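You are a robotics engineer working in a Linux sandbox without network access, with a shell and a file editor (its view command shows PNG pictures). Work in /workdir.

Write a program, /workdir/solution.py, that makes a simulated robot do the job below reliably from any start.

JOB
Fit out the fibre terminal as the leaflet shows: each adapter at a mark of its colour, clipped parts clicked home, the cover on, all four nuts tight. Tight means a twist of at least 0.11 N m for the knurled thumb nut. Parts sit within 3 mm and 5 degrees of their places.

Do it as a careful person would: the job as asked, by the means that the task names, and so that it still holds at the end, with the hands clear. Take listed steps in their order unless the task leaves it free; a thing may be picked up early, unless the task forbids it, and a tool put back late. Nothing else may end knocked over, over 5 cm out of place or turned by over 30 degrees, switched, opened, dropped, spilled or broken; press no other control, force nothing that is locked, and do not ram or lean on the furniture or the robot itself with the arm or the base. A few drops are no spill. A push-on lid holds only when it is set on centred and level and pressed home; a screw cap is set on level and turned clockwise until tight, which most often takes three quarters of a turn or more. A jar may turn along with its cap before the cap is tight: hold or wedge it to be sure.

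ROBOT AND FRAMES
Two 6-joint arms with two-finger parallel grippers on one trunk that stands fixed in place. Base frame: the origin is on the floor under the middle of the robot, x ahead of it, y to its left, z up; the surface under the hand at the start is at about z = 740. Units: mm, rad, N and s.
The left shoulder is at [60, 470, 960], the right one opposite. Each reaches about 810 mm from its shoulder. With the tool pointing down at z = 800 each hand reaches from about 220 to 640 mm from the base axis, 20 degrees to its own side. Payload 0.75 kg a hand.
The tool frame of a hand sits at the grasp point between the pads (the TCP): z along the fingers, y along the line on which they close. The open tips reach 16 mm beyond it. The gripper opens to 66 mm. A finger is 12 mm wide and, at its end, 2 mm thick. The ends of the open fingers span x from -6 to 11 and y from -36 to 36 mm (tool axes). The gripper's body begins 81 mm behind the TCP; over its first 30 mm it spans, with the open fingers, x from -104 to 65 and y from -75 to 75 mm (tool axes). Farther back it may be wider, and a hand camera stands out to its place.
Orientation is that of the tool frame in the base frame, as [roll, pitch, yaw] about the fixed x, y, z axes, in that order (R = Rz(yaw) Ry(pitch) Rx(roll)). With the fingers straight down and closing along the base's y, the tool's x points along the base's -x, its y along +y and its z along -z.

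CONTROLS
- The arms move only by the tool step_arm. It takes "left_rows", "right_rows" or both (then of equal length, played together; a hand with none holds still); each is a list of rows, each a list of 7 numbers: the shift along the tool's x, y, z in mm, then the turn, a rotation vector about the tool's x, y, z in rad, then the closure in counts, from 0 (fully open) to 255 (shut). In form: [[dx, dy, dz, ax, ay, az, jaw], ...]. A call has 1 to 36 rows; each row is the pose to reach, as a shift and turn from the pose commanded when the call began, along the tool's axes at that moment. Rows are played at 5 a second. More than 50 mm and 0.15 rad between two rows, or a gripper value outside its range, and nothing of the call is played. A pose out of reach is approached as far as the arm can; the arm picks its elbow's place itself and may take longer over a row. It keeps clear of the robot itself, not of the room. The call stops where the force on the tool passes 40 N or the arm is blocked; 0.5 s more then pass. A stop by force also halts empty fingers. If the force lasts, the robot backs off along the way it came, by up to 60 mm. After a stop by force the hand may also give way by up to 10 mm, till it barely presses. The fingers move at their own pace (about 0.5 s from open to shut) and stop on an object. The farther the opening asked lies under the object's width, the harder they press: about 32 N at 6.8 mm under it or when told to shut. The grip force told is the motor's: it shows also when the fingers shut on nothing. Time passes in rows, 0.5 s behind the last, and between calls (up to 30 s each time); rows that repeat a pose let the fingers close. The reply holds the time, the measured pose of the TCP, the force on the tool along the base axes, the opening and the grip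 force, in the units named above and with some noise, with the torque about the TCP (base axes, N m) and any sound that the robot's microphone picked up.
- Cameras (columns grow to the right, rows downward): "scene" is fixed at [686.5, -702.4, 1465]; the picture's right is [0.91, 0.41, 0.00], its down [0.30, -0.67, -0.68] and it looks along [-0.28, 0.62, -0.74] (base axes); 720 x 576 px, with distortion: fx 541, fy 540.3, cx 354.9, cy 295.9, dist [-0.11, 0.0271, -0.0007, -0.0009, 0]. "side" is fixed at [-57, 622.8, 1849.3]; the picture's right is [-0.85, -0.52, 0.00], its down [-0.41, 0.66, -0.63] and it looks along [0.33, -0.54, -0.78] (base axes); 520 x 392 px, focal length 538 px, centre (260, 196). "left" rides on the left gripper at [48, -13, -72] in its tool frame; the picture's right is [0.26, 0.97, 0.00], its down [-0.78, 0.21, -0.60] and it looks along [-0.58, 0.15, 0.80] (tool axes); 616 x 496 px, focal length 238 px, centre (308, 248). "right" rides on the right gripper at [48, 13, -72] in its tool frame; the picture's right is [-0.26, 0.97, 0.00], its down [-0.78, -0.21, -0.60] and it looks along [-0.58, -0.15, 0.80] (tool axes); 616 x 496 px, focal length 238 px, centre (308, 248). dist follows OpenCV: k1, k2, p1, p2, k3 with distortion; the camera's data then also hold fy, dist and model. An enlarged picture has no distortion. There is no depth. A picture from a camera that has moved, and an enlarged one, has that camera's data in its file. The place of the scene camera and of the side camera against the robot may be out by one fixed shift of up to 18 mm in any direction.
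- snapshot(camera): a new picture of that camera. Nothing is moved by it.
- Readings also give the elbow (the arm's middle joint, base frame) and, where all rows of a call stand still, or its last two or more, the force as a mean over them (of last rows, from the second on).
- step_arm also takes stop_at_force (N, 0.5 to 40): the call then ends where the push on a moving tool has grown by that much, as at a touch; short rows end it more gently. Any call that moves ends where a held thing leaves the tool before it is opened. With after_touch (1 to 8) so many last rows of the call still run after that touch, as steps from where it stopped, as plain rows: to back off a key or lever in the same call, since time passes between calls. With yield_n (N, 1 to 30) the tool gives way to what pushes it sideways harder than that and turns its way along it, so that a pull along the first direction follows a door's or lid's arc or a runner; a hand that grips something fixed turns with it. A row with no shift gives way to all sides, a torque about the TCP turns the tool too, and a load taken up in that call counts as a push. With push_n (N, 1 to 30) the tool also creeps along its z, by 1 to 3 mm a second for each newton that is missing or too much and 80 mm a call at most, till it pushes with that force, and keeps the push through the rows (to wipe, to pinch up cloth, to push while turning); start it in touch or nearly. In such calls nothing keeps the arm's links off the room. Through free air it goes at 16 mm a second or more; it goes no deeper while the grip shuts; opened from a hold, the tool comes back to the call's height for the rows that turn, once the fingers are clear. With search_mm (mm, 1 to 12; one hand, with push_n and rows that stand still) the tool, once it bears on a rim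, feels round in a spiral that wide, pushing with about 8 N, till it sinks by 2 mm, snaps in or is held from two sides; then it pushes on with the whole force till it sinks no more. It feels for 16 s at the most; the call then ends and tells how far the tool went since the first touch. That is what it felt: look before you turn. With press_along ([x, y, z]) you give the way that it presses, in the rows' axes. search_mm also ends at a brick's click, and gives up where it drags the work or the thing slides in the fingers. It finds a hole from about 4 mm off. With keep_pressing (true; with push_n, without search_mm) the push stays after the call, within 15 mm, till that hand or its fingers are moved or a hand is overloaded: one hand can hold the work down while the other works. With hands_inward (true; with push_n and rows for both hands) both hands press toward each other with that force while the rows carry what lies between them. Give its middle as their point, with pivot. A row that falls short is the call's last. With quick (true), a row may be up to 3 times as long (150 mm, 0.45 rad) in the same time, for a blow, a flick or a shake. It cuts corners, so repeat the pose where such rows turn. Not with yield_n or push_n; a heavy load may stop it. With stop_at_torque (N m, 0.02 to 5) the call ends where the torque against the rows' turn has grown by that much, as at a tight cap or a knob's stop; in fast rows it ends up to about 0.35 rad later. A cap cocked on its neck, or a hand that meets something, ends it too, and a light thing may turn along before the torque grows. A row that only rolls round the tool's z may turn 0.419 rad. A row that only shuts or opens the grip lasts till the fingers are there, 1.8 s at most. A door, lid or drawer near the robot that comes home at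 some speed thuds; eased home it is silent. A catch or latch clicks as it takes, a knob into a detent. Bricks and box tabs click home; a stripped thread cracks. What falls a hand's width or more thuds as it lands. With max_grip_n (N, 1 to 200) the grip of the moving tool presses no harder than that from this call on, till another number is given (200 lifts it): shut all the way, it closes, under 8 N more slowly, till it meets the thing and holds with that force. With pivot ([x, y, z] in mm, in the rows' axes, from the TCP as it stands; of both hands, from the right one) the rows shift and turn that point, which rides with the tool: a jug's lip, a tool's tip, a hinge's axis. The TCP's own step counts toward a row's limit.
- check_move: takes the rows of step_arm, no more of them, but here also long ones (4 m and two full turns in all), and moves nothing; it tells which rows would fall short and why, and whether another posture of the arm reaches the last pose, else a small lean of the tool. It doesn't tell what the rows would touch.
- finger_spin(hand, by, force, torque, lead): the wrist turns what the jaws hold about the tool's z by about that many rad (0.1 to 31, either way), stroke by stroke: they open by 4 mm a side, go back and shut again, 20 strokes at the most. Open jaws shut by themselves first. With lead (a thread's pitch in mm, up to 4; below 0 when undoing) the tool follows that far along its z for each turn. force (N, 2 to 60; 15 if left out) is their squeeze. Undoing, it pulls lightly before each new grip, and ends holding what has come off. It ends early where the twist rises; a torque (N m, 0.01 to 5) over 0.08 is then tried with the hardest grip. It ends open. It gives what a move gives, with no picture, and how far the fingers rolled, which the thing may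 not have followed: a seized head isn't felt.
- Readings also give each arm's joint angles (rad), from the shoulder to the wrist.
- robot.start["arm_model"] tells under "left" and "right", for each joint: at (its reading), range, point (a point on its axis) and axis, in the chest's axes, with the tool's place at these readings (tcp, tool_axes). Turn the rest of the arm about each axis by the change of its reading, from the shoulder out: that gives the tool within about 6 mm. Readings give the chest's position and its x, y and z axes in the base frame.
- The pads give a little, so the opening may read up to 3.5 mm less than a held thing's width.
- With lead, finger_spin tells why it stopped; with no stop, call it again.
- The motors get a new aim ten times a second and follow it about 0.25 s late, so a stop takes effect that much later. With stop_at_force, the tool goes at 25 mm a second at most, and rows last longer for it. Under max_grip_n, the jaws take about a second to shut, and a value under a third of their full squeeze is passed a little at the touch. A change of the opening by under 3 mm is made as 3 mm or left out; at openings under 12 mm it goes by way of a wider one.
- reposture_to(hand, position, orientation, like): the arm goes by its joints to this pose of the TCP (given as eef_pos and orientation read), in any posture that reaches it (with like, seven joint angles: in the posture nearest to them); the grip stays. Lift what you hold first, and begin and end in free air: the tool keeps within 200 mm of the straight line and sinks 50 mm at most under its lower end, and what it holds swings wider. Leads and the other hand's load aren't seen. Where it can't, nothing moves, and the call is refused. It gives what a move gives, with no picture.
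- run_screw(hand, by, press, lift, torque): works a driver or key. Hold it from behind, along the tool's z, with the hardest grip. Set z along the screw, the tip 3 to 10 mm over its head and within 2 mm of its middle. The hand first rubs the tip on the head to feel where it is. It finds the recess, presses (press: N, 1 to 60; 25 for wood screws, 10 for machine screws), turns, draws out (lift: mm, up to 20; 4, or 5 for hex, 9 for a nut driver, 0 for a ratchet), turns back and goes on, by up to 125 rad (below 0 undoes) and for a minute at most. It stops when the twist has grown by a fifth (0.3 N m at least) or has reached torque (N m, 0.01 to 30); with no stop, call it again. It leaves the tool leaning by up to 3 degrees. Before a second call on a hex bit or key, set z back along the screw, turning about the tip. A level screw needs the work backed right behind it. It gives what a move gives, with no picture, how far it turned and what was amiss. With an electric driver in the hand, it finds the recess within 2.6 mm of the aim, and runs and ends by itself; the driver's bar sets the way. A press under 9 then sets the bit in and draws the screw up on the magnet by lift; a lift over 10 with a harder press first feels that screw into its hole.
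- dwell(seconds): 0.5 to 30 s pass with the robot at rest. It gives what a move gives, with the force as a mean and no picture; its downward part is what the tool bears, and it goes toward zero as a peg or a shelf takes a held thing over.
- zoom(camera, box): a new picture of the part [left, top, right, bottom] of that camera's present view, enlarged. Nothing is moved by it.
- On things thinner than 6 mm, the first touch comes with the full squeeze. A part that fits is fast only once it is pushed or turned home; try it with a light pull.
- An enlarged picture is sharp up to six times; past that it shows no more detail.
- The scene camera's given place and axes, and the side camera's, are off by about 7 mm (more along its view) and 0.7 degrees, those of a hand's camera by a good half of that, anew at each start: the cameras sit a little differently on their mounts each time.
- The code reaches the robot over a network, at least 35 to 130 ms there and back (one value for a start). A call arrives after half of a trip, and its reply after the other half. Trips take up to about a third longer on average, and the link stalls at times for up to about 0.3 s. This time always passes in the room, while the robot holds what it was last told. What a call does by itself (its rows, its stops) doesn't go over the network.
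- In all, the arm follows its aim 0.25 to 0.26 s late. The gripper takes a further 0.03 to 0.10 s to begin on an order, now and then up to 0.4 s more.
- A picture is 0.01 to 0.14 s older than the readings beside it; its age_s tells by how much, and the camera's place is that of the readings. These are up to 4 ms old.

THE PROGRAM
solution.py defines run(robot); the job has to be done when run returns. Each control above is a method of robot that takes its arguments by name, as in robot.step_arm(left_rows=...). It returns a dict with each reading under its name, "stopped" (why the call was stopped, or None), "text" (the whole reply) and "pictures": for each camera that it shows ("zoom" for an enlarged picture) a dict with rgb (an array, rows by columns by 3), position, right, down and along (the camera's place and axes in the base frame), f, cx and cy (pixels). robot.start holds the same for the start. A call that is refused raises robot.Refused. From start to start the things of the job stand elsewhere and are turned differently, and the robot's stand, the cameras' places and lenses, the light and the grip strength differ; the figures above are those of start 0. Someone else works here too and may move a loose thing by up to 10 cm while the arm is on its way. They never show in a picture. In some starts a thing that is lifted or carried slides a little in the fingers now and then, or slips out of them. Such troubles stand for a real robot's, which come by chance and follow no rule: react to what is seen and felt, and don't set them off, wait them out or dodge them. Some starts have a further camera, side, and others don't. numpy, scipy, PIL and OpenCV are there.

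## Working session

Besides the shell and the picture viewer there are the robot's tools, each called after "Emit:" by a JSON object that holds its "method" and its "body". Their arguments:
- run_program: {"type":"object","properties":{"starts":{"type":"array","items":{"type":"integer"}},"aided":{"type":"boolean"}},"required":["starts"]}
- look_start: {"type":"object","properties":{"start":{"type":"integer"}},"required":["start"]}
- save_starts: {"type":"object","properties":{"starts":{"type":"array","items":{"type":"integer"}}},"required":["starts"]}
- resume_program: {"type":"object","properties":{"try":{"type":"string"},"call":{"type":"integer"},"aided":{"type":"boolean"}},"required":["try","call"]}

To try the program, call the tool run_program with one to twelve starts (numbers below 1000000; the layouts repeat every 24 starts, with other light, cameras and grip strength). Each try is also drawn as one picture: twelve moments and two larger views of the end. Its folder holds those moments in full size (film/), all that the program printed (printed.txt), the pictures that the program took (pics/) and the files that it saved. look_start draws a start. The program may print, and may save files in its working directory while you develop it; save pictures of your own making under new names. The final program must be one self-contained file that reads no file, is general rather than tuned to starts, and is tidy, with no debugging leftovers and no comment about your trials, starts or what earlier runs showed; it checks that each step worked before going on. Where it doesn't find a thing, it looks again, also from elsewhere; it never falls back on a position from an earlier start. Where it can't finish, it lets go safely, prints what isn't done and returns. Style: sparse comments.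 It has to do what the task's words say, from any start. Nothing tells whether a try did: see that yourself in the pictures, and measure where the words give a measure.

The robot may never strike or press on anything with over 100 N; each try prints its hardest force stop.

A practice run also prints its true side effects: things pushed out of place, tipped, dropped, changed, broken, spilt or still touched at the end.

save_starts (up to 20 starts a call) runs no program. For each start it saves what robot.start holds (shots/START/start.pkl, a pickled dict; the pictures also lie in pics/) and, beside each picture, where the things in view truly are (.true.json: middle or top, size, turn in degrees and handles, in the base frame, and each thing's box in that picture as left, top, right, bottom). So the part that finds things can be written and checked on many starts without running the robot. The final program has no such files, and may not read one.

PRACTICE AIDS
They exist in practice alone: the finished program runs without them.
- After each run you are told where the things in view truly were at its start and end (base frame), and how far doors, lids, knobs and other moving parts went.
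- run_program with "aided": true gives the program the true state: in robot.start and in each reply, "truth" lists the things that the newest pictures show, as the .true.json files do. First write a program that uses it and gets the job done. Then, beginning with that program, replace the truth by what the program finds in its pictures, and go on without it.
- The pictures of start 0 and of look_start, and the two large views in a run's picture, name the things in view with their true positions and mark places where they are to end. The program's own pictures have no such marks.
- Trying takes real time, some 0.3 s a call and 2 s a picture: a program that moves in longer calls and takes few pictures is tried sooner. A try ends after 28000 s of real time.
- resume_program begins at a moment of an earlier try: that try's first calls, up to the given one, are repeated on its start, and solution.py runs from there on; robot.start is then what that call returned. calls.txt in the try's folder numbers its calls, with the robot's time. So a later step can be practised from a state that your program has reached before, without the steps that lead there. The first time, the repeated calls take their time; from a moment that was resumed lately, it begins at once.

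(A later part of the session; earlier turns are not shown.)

View /tmp/m0.png

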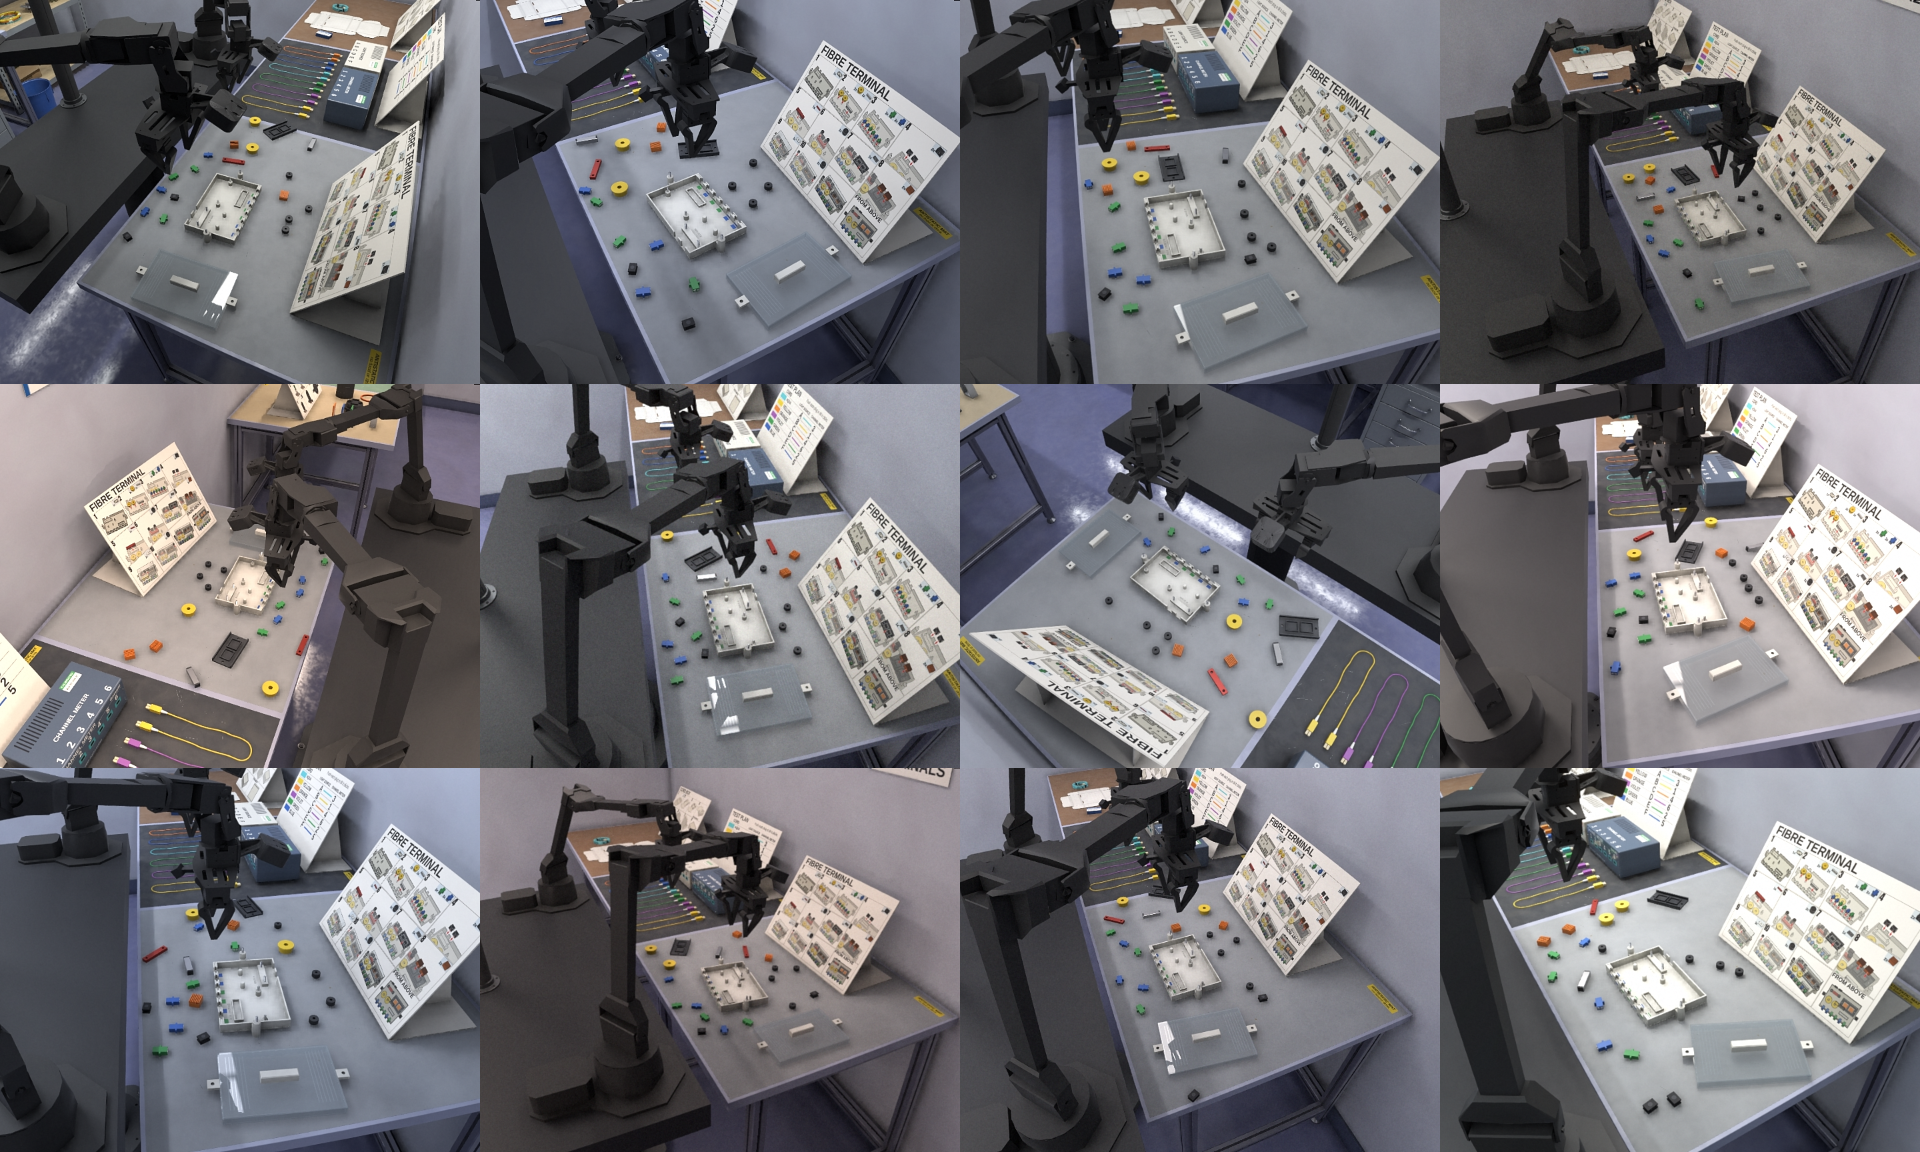

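```bash
cd /workdir; cat > solution.py <<'E'
import numpy as np, cv2
def run(robot):
    ims=[]
    for y in (70,160,250):
        row=[]
        for x in (400,510,600):
            r=robot.zoom(camera='scene',box=[x,y,x+120,y+96])
            p=r['pictures']['zoom']
            row.append(p['rgb'])
            print({k:(v if k!='rgb' else v.shape) for k,v in p.items()})
    r=robot.zoom(camera='scene',box=[520,300,640,396])
E
```

```text
(no output)
```

Emit:
{"method": "run_program", "body": {"starts": [11]}}

```text
start 11: the program ran to its end; ended at 1 s after 10 calls; force stops 0; side effects: none; picture: runs/003_start11/film.png
truly, at the start (base frame, mm): terminal shell middle [410.0, -120.0, 764.0], turned -90.0 degrees; cable clamp middle [422.0, 243.0, 744.0], turned -120.0 degrees; splice deck middle [610.0, 172.0, 745.0], turned -57.0 degrees; clear terminal cover middle [466.0, -374.0, 757.0], turned 153.0 degrees; blue adapter middle [339.0, 102.0, 745.0], turned 120.0 degrees; blue adapter middle [286.0, -113.0, 745.0], turned 164.0 degrees; green adapter middle [258.0, 93.0, 745.0], turned -150.0 degrees; green adapter middle [283.0, -268.0, 745.0], turned 50.0 degrees; blue adapter middle [249.0, -223.0, 745.0], turned -95.0 degrees; green adapter middle [230.0, 18.0, 745.0], turned 147.0 degrees; cable grommet middle [260.0, -383.0, 746.0], turned -169.0 degrees; cable grommet middle [300.0, -391.0, 746.0], turned -83.0 degrees; fibre spool middle [485.0, 199.0, 748.0], turned 89.0 degrees; fibre spool middle [424.0, 162.0, 748.0], turned -96.0 degrees; splitter module middle [285.0, -31.0, 746.0], turned 52.0 degrees; knurled thumb nut middle [365.0, 54.0, 747.0], turned -32.0 degrees
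truly, at the end (base frame, mm): terminal shell middle [410.0, -120.0, 764.0], turned -90.0 degrees; cable clamp middle [422.0, 243.0, 744.0], turned -120.0 degrees; splice deck middle [610.0, 172.0, 745.0], turned -57.0 degrees; clear terminal cover middle [466.0, -374.0, 757.0], turned 153.0 degrees; blue adapter middle [339.0, 102.0, 745.0], turned 120.0 degrees; blue adapter middle [286.0, -113.0, 745.0], turned 164.0 degrees; green adapter middle [258.0, 93.0, 745.0], turned -150.0 degrees; green adapter middle [283.0, -268.0, 745.0], turned 50.0 degrees; blue adapter middle [249.0, -223.0, 745.0], turned -95.0 degrees; green adapter middle [230.0, 18.0, 745.0], turned 147.0 degrees; cable grommet middle [260.0, -383.0, 746.0], turned -169.0 degrees; cable grommet middle [300.0, -391.0, 746.0], turned -83.0 degrees; fibre spool middle [485.0, 199.0, 748.0], turned 89.0 degrees; fibre spool middle [424.0, 162.0, 748.0], turned -96.0 degrees; splitter module middle [285.0, -31.0, 746.0], turned 52.0 degrees; knurled thumb nut middle [365.0, 54.0, 747.0], turned -32.0 degrees
{'position': array([  67.1, -797.1, 1396.3]), 'right': array([ 0.8577, -0.5141,  0.    ]), 'down': array([-0.3207, -0.5351, -0.7815]), 'along': array([ 0.4018,  0.6703, -0.6239]), 'f': 4034.8, 'cx': -260.2, 'cy': 1336.7, 'age_s': 0.109, 'rgb': (579, 720, 3)}
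{'position': array([  67.1, -797.1, 1396.3]), 'right': array([ 0.8577, -0.5141,  0.    ]), 'down': array([-0.3207, -0.5351, -0.7815]), 'along': array([ 0.4018,  0.6703, -0.6239]), 'f': 3944.4, 'cx': -889.3, 'cy': 1322.4, 'age_s': 0.103, 'rgb': (579, 720, 3)}
{'position': array([  67.1, -797.1, 1396.3]), 'right': array([ 0.8577, -0.5141,  0.    ]), 'down': array([-0.3207, -0.5351, -0.7815]), 'along': array([ 0.4018,  0.6703, -0.6239]), 'f': 3803.2, 'cx': -1367.1, 'cy': 1296.6, 'age_s': 0.106, 'rgb': (579, 720, 3)}
{'position': array([  67.1, -797.1, 1396.3]), 'right': array([ 0.8577, -0.5141,  0.    ]), 'down': array([-0.3207, -0.5351, -0.7815]), 'along': array([ 0.4018,  0.6703, -0.6239]), 'f': 4108.2, 'cx': -267.0, 'cy': 813.8, 'age_s': 0.1, 'rgb': (579, 720, 3)}
{'position': array([  67.1, -797.1, 1396.3]), 'right': array([ 0.8577, -0.5141,  0.    ]), 'down': array([-0.3207, -0.5351, -0.7815]), 'along': array([ 0.4018,  0.6703, -0.6239]), 'f': 3993.8, 'cx': -897.4, 'cy': 804.3, 'age_s': 0.103, 'rgb': (579, 720, 3)}
{'position': array([  67.1, -797.1, 1396.3]), 'right': array([ 0.8577, -0.5141,  0.    ]), 'down': array([-0.3207, -0.5351, -0.7815]), 'along': array([ 0.4018,  0.6703, -0.6239]), 'f': 3856.9, 'cx': -1381.5, 'cy': 792.1, 'age_s': 0.086, 'rgb': (579, 720, 3)}
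{'position': array([  67.1, -797.1, 1396.3]), 'right': array([ 0.8577, -0.5141,  0.    ]), 'down': array([-0.3207, -0.5351, -0.7815]), 'along': array([ 0.4018,  0.6703, -0.6239]), 'f': 4125.9, 'cx': -268.2, 'cy': 276.5, 'age_s': 0.08, 'rgb': (579, 720, 3)}
{'position': array([  67.1, -797.1, 1396.3]), 'right': array([ 0.8577, -0.5141,  0.    ]), 'down': array([-0.3207, -0.5351, -0.7815]), 'along': array([ 0.4018,  0.6703, -0.6239]), 'f': 4024.6, 'cx': -904.4, 'cy': 276.3, 'age_s': 0.073, 'rgb': (579, 720, 3)}
{'position': array([  67.1, -797.1, 1396.3]), 'right': array([ 0.8577, -0.5141,  0.    ]), 'down': array([-0.3207, -0.5351, -0.7815]), 'along': array([ 0.4018,  0.6703, -0.6239]), 'f': 3893.5, 'cx': -1394.2, 'cy': 276.2, 'age_s': 0.123, 'rgb': (579, 720, 3)}
```

```bash
cd /workdir; cat > /tmp/b.py <<'E'
import json, numpy as np, cv2
# stitch on the common image plane, then rectify
F=4000
W,H=2000,2000
out=np.zeros((H,W,3),np.uint8)
for i in range(1,11):
    im=cv2.imread(f'runs/003_start11/pics/{i:03d}_zoom.png'); j=json.load(open(f'runs/003_start11/pics/{i:03d}_zoom.json'))
    s=F/j['f']
    M=np.array([[s,0,-j['cx']*s-200],[0,s,-j['cy']*s+1400]])
    w=cv2.warpAffine(im,M,(W,H),flags=cv2.INTER_CUBIC); m=cv2.warpAffine(np.ones(im.shape[:2],np.uint8),M,(W,H))
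    m=cv2.erode(m,np.ones((5,5)))
    out[m>0]=w[m>0]
cv2.imwrite('/tmp/leaf.png',out)
E
python3 /tmp/b.py
```

```text
(no output)
```

View /tmp/leaf.png

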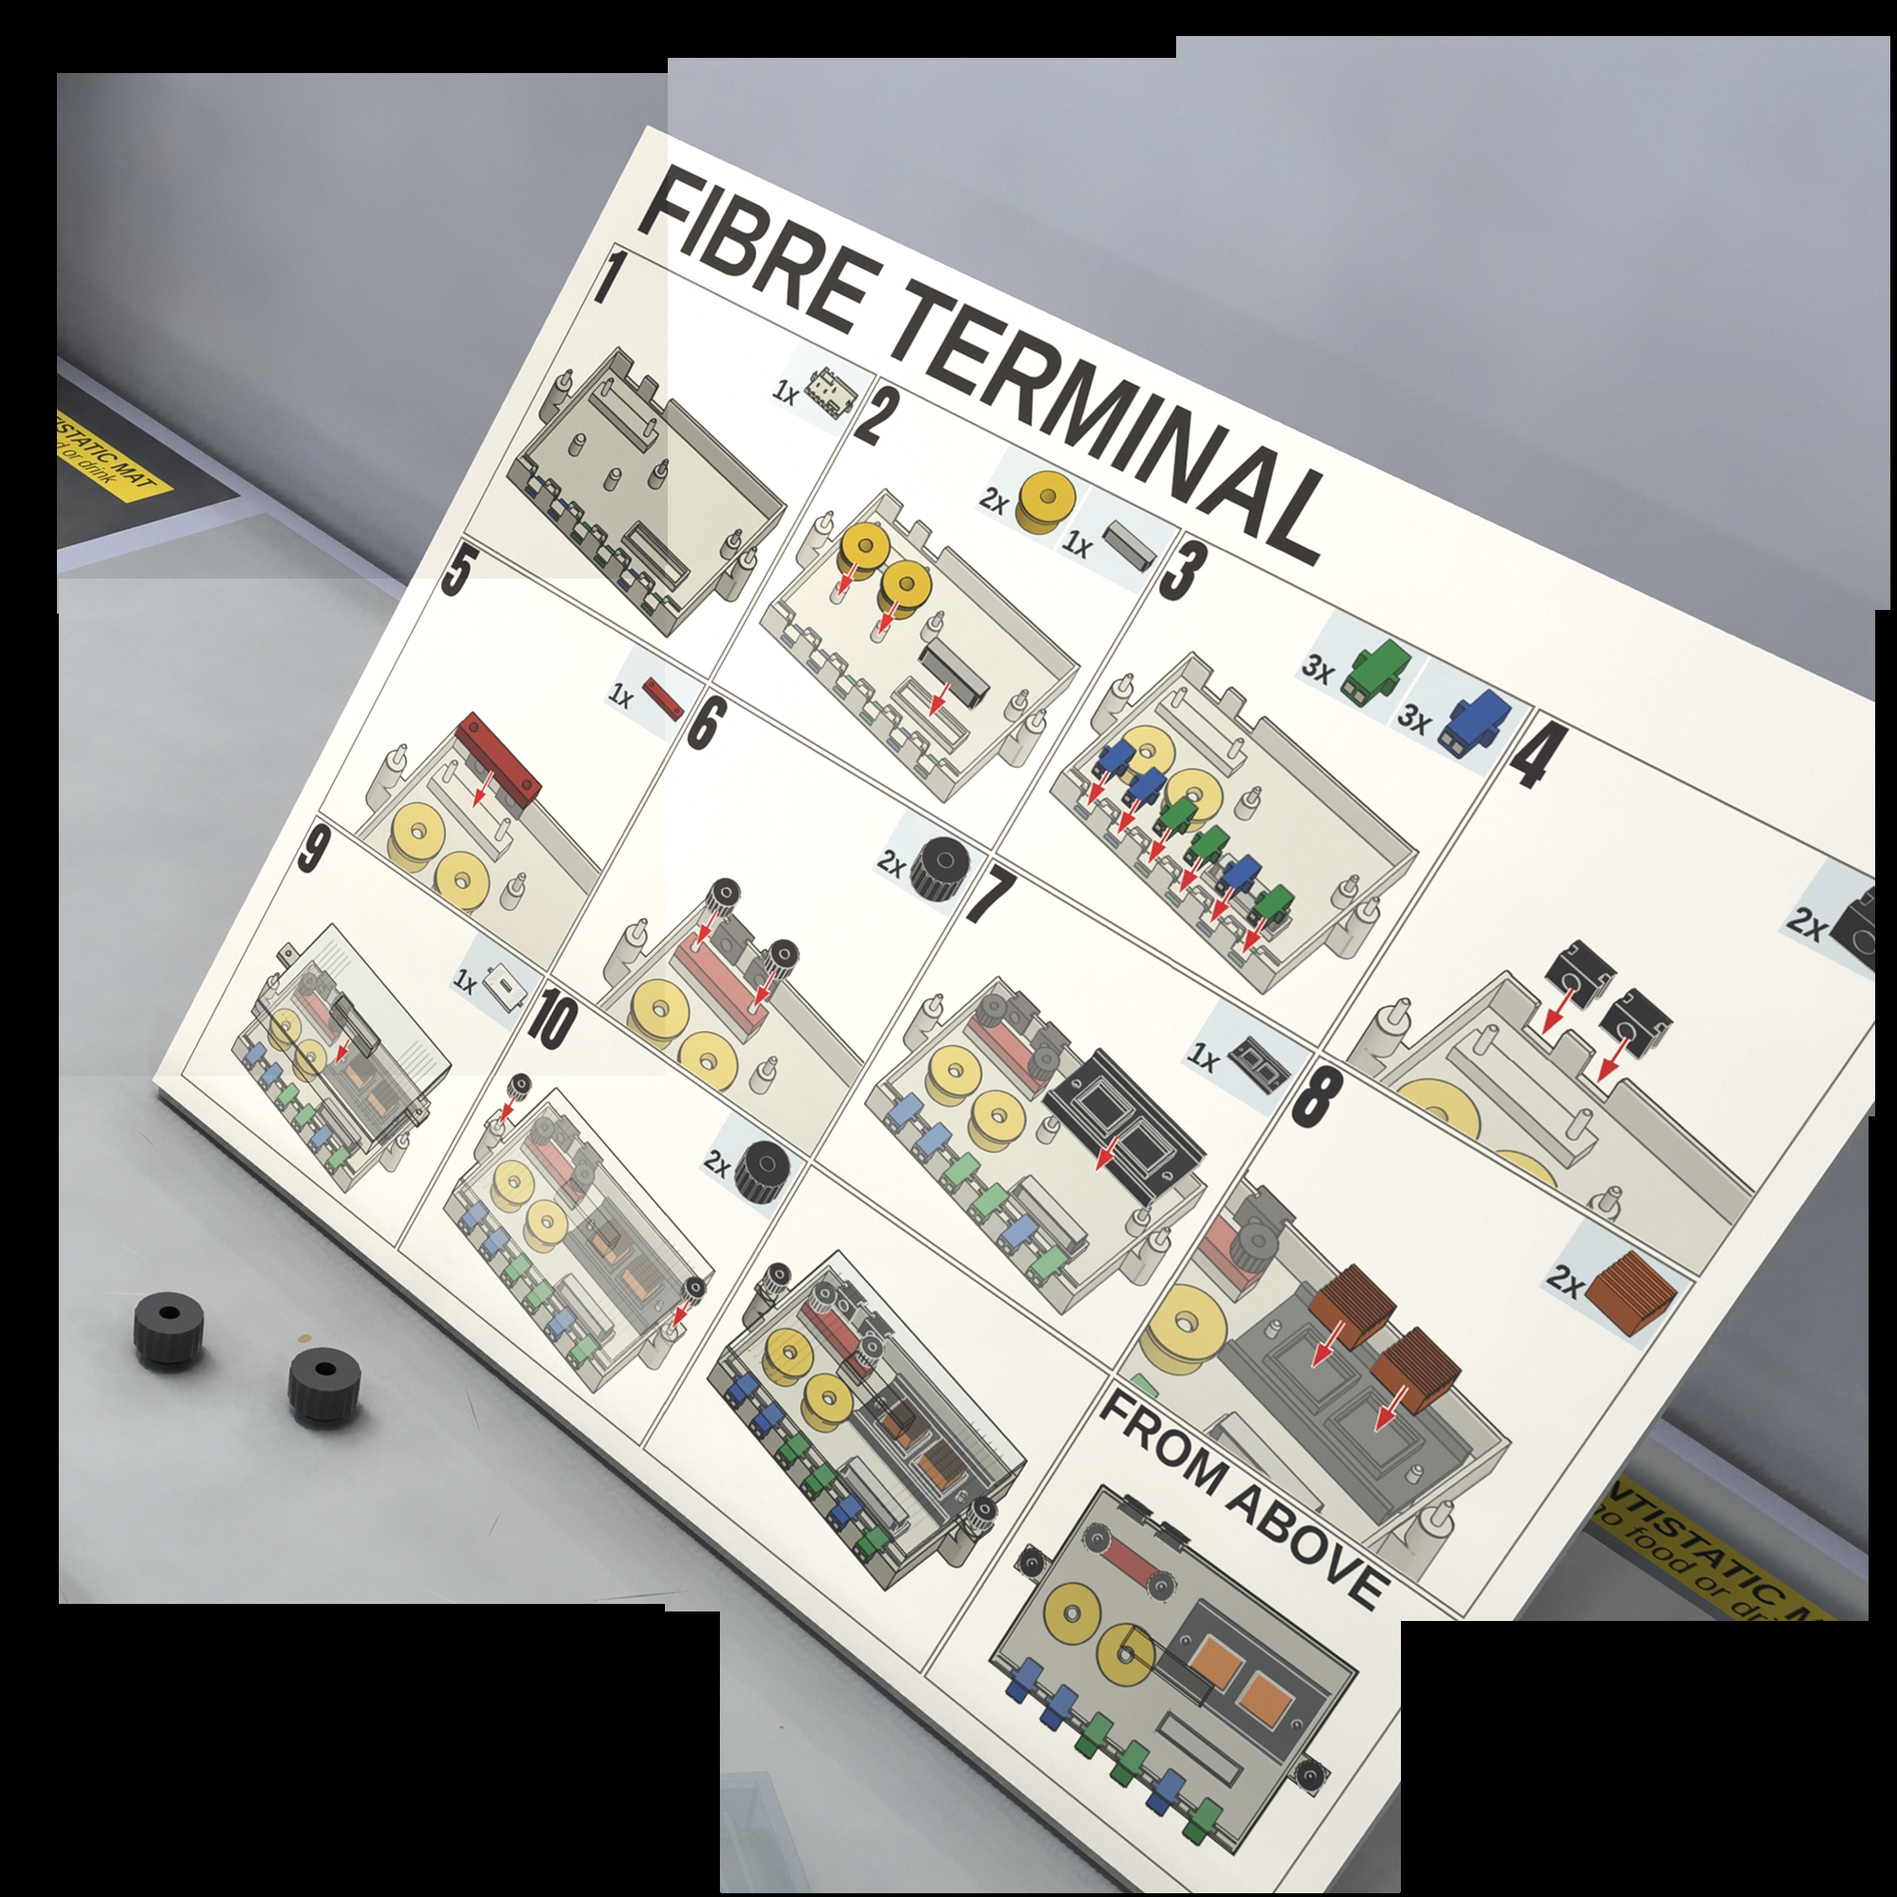

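```bash
cd /workdir; cat > /tmp/a.py <<'E'
import pickle, json, numpy as np, cv2, glob
names={}
img=np.full((4*330,5*400,3),255,np.uint8)
for i in range(20):
    T={}
    for f in glob.glob(f'shots/{i}/pics/*.true.json'):
        for x in json.load(open(f))['things']:
            T[(x['name'],tuple(x['centre']))]=x
    ox,oy=(i%5)*400,(i//5)*330
    P=lambda x,y:(int(ox+170-y*0.4),int(oy+320-(x-100)*0.45*0.89))
    cv2.rectangle(img,(ox,oy),(ox+399,oy+329),(0,0,0))
    for sy in(470,-470):
        pts=np.array([P(60+600*np.cos(a),sy-np.sign(sy)*600*np.sin(a)) for a in np.linspace(0.2,1.4,30)])
        cv2.polylines(img,[pts],False,(200,200,200))
    cv2.putText(img,str(i),(ox+5,oy+20),0,0.6,(0,0,0))
    for (n,c),x in T.items():
        names.setdefault(n,[]).append((x['size'],x['tilt'],x['foot_top_z'],c,x['yaw']))
        a=np.radians(x['yaw']);sx,sy=x['size'][:2]
        if x['tilt']==90: sy=x['size'][2]
        pts=np.array([P(c[0]+np.cos(a)*u*sx/2-np.sin(a)*v*sy/2,c[1]+np.sin(a)*u*sx/2+np.cos(a)*v*sy/2) for u,v in((1,1),(1,-1),(-1,-1),(-1,1))])
        col={'blu':(255,0,0),'gre':(0,160,0),'fib':(0,200,220),'spl':(120,120,120),'knu':(160,0,160)}.get(n[:3],(0,0,0))
        if 'clamp' in n: col=(0,0,255)
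        if 'holder' in n or 'comb' in n: col=(0,128,255)
        cv2.polylines(img,[pts],True,col,1,cv2.LINE_AA)
cv2.imwrite('/tmp/lay.png',img)
for n,v in names.items():
    c=np.array([x[3] for x in v])
    print(n,len(v),set((tuple(x[0]),x[1],tuple(x[2])) for x in v),c.min(0),c.max(0))
E
python3 /tmp/a.py
```

```text
terminal shell 20 {((237.0, 136.0, 48.0), 0, (740.0, 788.0))} [ 376. -176.  764.] [461.  30. 764.]
cable clamp 20 {((68.0, 14.0, 8.0), 0, (740.0, 748.0))} [237.  10. 744.] [582. 320. 744.]
splice deck 20 {((100.0, 54.0, 11.0), 0, (740.0, 751.0))} [338.  55. 745.] [610. 370. 745.]
clear terminal cover 20 {((240.0, 136.0, 34.0), 0, (740.0, 774.0))} [ 375. -431.  757.] [ 545. -238.  757.]
blue adapter 60 {((21.0, 27.0, 10.0), 0, (740.0, 750.0))} [ 223. -323.  745.] [410. 235. 745.]
green adapter 60 {((21.0, 27.0, 10.0), 0, (740.0, 750.0))} [ 218. -457.  745.] [427. 213. 745.]
cable grommet 40 {((21.0, 11.0, 15.0), 90, (740.0, 751.0))} [ 214. -473.  746.] [637.  58. 746.]
fibre spool 40 {((39.0, 39.0, 17.0), 0, (740.0, 757.0))} [269.  -2. 748.] [626. 392. 748.]
splitter module 20 {((56.0, 12.0, 15.0), 0, (740.0, 755.0)), ((56.0, 12.0, 15.0), 90, (740.0, 752.0))} [222. -31. 746.] [691. 284. 747.]
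knurled thumb nut 20 {((19.0, 19.0, 14.0), 0, (740.0, 754.0))} [ 365. -187.  747.] [656. 136. 747.]
```

View /tmp/lay.png

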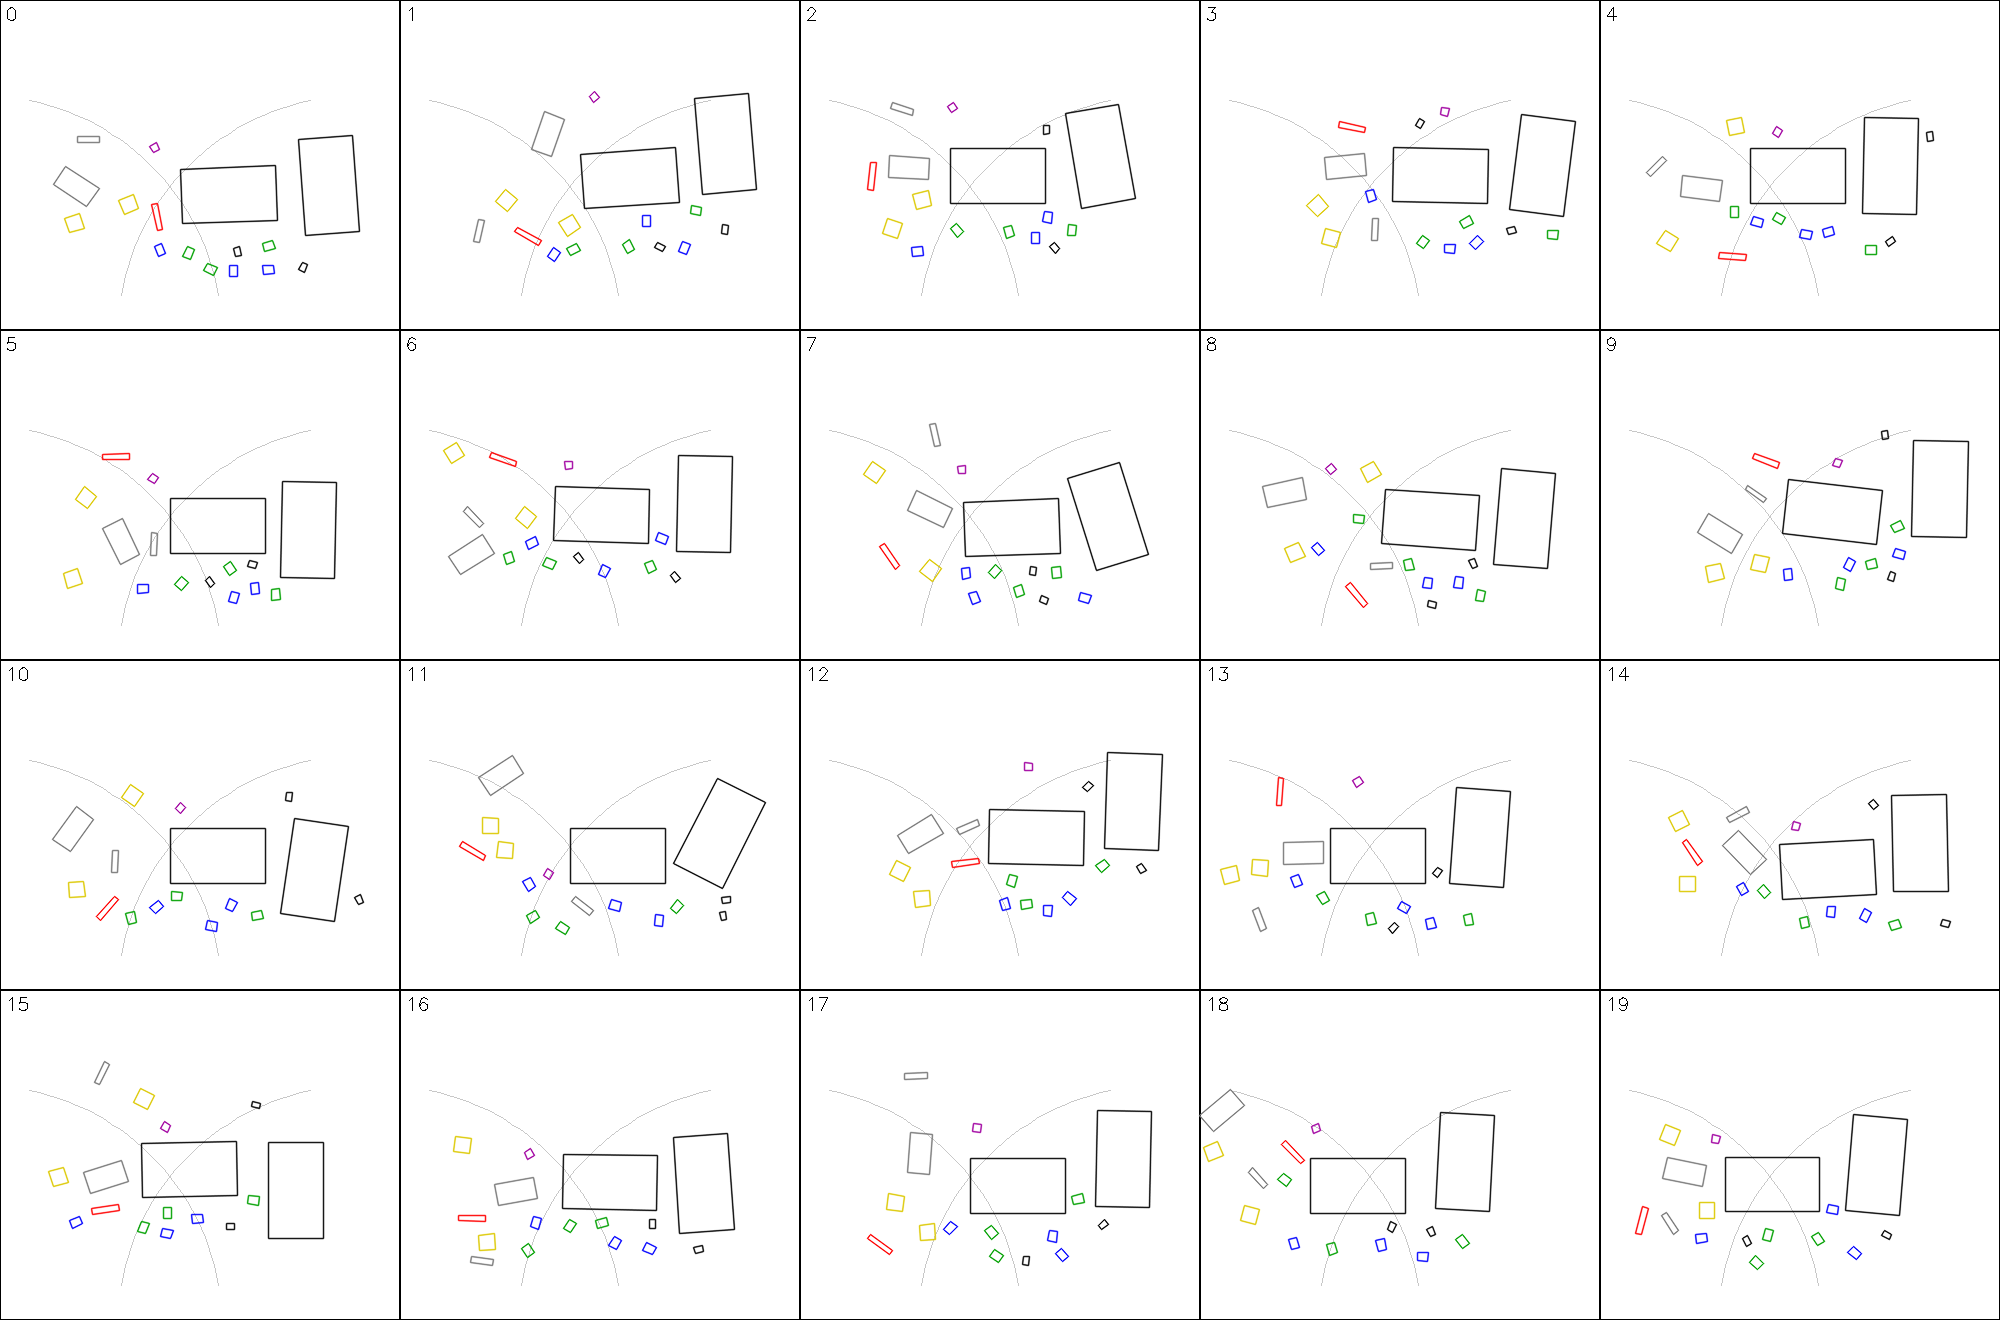

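```bash
mkdir -p /workdir/dev; cd /workdir; cat > dev/x_base.py <<'E'
import numpy as np, cv2, pickle, time, os
from scipy.spatial.transform import Rotation as Ro
def rv(v): return Ro.from_rotvec(v).as_matrix()
def logR(R): return Ro.from_matrix(R).as_rotvec()
def Rz(a): return rv([0,0,a])
DOWN=np.diag([-1.,1,-1])
class X:
    def __init__(s,robot):
        s.r=robot; s.last=robot.start; s.log=[]; s.cmd={h:s.pose(h) for h in('left','right')}; s.jaw={'left':0,'right':0}
    def pose(s,h):
        return np.array(s.last[h+'_eef_pos']),Ro.from_euler('xyz',s.last[h+'_orientation']).as_matrix()
    def rec(s,r,tag):
        if 'left_eef_pos' in r: s.last=r
        d={k:v for k,v in r.items() if k!='pictures'}
        d['tag']=tag; d['cmd']=dict(s.cmd); d['pictures']=r.get('pictures',{}); d['state']={k:v for k,v in s.last.items() if k not in('pictures','text','truth')}
        s.log.append(d); return r
    def go(s,h,p,R,jaw=None,step=30,hold=0,tag='',**kw):
        p0,R0=s.cmd[h]; p=np.array(p,float)
        if jaw is not None: s.jaw[h]=jaw
        d=R0.T@(p-p0); w=logR(R0.T@R)
        n=max(1,int(np.ceil(max(np.linalg.norm(d)/step,np.linalg.norm(w)/0.14))))
        rows=[[*map(float,d*k/n),*map(float,w*k/n),s.jaw[h]] for k in range(1,n+1)]
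        rows+=[rows[-1]]*hold
        t=time.time()
        r=s.r.step_arm(**{h+'_rows':rows},**kw); s.cmd[h]=(p,R); s.rec(r,tag)
        q,Q=s.pose(h)
        print(tag,h,'t',r['time_s'],'real %.2f'%(time.time()-t),'cmd',p.round(1),'err',(q-p).round(1),np.degrees(logR(Q@R.T)).round(1),'F',r[h+'_contact_force'],'op',r[h+'_opening'],r['stopped'],list(r.get('pictures',{})))
        return r
    def snap(s,c,tag=''):
        t=time.time(); r=s.rec(s.r.snapshot(camera=c),tag); print('snap',time.time()-t); return r
    def zoom(s,c,box,tag=''):
        t=time.time(); r=s.rec(s.r.zoom(camera=c,box=box),tag); print('zoom',time.time()-t); return r
    def save(s): pickle.dump(s.log,open('log.pkl','wb'))
E
cat dev/x_base.py > solution.py; cat >> solution.py <<'E'
def run(robot):
    print(os.getcwd(), os.listdir('.'), os.path.exists('/workdir/dev'), os.cpu_count())
    x=X(robot)
    x.go('left',[300,330,1000],DOWN)
    print(x.last['text'])
    C=np.array([461,-176,750.])
    for yaw,dx,dy,z,pitch in [(0,0,0,900,0),(0,40,0,860,0),(0.8,20,20,860,0),(1.57,0,20,870,0),(2.4,-30,20,860,0),(3.1,-40,0,860,0),(1.57,0,-30,830,0),(0,20,-50,830,0),(-0.8,30,-30,860,0),(-1.57,0,-40,860,0),(0,20,50,820,0),(0,0,0,950,0)]:
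        x.go('right',C*[1,1,0]+[dx,dy,z],Rz(yaw)@DOWN,hold=2)
        x.snap('right')
        x.zoom('right',[140,0,450,248])
    r=x.zoom('right',[0,0,616,496]); print(r['text'])
    p=np.array([420,-200,850.])
    x.go('right',p,DOWN,hold=2)
    for ax in range(3):
        for d in [1]*8+[-1]*12+[1]*4:
            p=p.copy(); p[ax]+=d; x.go('right',p,DOWN)
    for j in (0,60,120,160,200,230,255):
        x.go('right',p,DOWN,jaw=j,hold=3); x.snap('right','jaw')
    print(x.last['text'])
    x.save()
E
```

```text
(no output)
```

Emit:
{"method": "run_program", "body": {"starts": [3]}}

```text
start 3: the program ran to its end; ended at 107 s after 125 calls; force stops 0; side effects: none; picture: runs/004_start3/film.png
truly, at the start (base frame, mm): terminal shell middle [461.0, -176.0, 764.0], turned -91.0 degrees; cable clamp middle [581.0, 45.0, 744.0], turned 78.0 degrees; splice deck middle [483.0, 61.0, 745.0], turned 96.0 degrees; clear terminal cover middle [486.0, -431.0, 757.0], turned 173.0 degrees; blue adapter middle [410.0, -3.0, 745.0], turned -74.0 degrees; blue adapter middle [294.0, -266.0, 745.0], turned 46.0 degrees; green adapter middle [295.0, -133.0, 745.0], turned -126.0 degrees; green adapter middle [313.0, -457.0, 745.0], turned -3.0 degrees; blue adapter middle [278.0, -199.0, 745.0], turned -1.0 degrees; green adapter middle [344.0, -241.0, 745.0], turned 29.0 degrees; cable grommet middle [591.0, -125.0, 746.0], turned 147.0 degrees; cable grommet middle [324.0, -354.0, 746.0], turned 104.0 degrees; fibre spool middle [305.0, 98.0, 748.0], turned 164.0 degrees; fibre spool middle [385.0, 131.0, 748.0], turned 42.0 degrees; splitter module middle [326.0, -12.0, 746.0], turned -2.0 degrees; knurled thumb nut middle [620.0, -187.0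, 747.0], turned 167.0 degrees
truly, at the end (base frame, mm): terminal shell middle [461.0, -176.0, 764.0], turned -91.0 degrees; cable clamp middle [581.0, 45.0, 744.0], turned 78.0 degrees; splice deck middle [483.0, 61.0, 745.0], turned 96.0 degrees; clear terminal cover middle [486.0, -431.0, 757.0], turned 173.0 degrees; blue adapter middle [410.0, -3.0, 745.0], turned -74.0 degrees; blue adapter middle [294.0, -266.0, 745.0], turned 46.0 degrees; green adapter middle [295.0, -133.0, 745.0], turned -126.0 degrees; green adapter middle [313.0, -457.0, 745.0], turned -3.0 degrees; blue adapter middle [278.0, -199.0, 745.0], turned -1.0 degrees; green adapter middle [344.0, -241.0, 745.0], turned 29.0 degrees; cable grommet middle [591.0, -125.0, 746.0], turned 147.0 degrees; cable grommet middle [324.0, -354.0, 746.0], turned 104.0 degrees; fibre spool middle [305.0, 98.0, 748.0], turned 164.0 degrees; fibre spool middle [385.0, 131.0, 748.0], turned 42.0 degrees; splitter module middle [326.0, -12.0, 746.0], turned -2.0 degrees; knurled thumb nut middle [620.0, -187.0, 747.0], turned 167.0 degrees
2.0, 2.1] op 66.0 None []
 right t 91.7 real 1.09 cmd [ 420. -200.  846.] err [ 2.9 -0.3  3.2] [-0.1 -0.4 -0.1] F [-0.1, -0.1, 3.0] op 66.0 None []
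 right t 92.5 real 0.47 cmd [ 420. -200.  847.] err [ 2.8 -0.4  2.1] [-0.1 -0.4 -0.1] F [1.5, 1.5, 2.1] op 66.0 None []
 right t 93.3 real 0.38 cmd [ 420. -200.  848.] err [ 2.3 -0.8  1. ] [-0.2 -0.2 -0.1] F [1.9, 1.1, 0.1] op 66.0 None []
 right t 94.1 real 0.38 cmd [ 420. -200.  849.] err [ 1.7 -1.4 -0.2] [-0.3 -0.1 -0.1] F [1.6, 1.4, 0.3] op 66.0 None []
 right t 94.9 real 0.38 cmd [ 420. -200.  850.] err [ 1.6 -1.5 -1.2] [-0.3 -0.1 -0.1] F [1.3, 0.4, -0.2] op 66.0 None []
 right t 96.3 real 0.59 cmd [ 420. -200.  850.] err [ 1.5 -1.5 -1.3] [-0.3 -0.1 -0.1] F [1.8, 0.9, -1.0] op 66.0 None []
snap 1.221876621246338
 right t 98.1 real 0.66 cmd [ 420. -200.  850.] err [ 0.4 -1.7 -1.4] [-0.5  0.2 -0.2] F [-2.1, -1.7, -0.8] op 50.2 None []
snap 0.6626050472259521
 right t 99.8 real 0.64 cmd [ 420. -200.  850.] err [ 1.3 -1.1 -1.3] [-0.3  0.  -0.2] F [3.7, 2.4, -0.6] op 35.0 None []
snap 0.65073561668396
 right t 102.0 real 0.81 cmd [ 420. -200.  850.] err [ 0.3 -1.6 -1.3] [-0.5  0.3 -0.2] F [-2.1, -2.0, -0.7] op 25.1 None []
snap 1.0863065719604492
 right t 103.7 real 0.59 cmd [ 420. -200.  850.] err [ 1.2 -0.9 -1.2] [-0.2  0.  -0.2] F [3.5, 4.6, -0.4] op 13.9 None []
snap 0.6310315132141113
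 right t 105.4 real 0.65 cmd [ 420. -200.  850.] err [ 1.6 -1.5 -1.4] [-0.4 -0.1 -0.2] F [3.6, 2.2, -0.4] op 5.9 None []
snap 0.6339776515960693
 right t 107.1 real 0.69 cmd [ 420. -200.  850.] err [ 0.6 -2.  -1.2] [-0.6  0.1 -0.2] F [-0.1, -0.2, -0.6] op 0.0 None []
snap 0.6320209503173828
time_s: 107.1
left_eef_pos: [298.6, 330.1, 999.9]
left_orientation: [-3.126, 0.002, -3.141]
left_contact_force: [0.8, -0.9, -0.5]
left_mean force: [0.41, -0.37, 0.08]
left_torque: [0.01, -0.01, 0.0]
left_opening: 66.0
left_gripper_force: 0.0
left_joint angles: [0.52, -0.255, 0.0, 2.046, 0.012, 1.342, 0.517]
left_elbow: [44.0, 478.8, 1264.8]
right_eef_pos: [420.6, -202.0, 848.8]
right_orientation: [-3.131, -0.002, 3.138]
right_contact_force: [-0.1, -0.2, -0.6]
right_mean force: [0.52, 0.02, -0.8]
right_torque: [-0.02, -0.09, 0.08]
right_opening: 0.0
right_gripper_force: 21.4
right_joint angles: [0.642, 0.48, 0.0, 1.616, -0.007, 1.054, 0.648]
right_elbow: [213.1, -355.0, 1199.0]
right joints allow a turn about the tool's z of: [2.269, -3.665]
chest position: [-0.0, -0.0, 960.1]
chest axes: [[1.0, 0.0, 0.0], [0.0, 1.0, 0.0], [0.0, 0.0, 1.0]]
```

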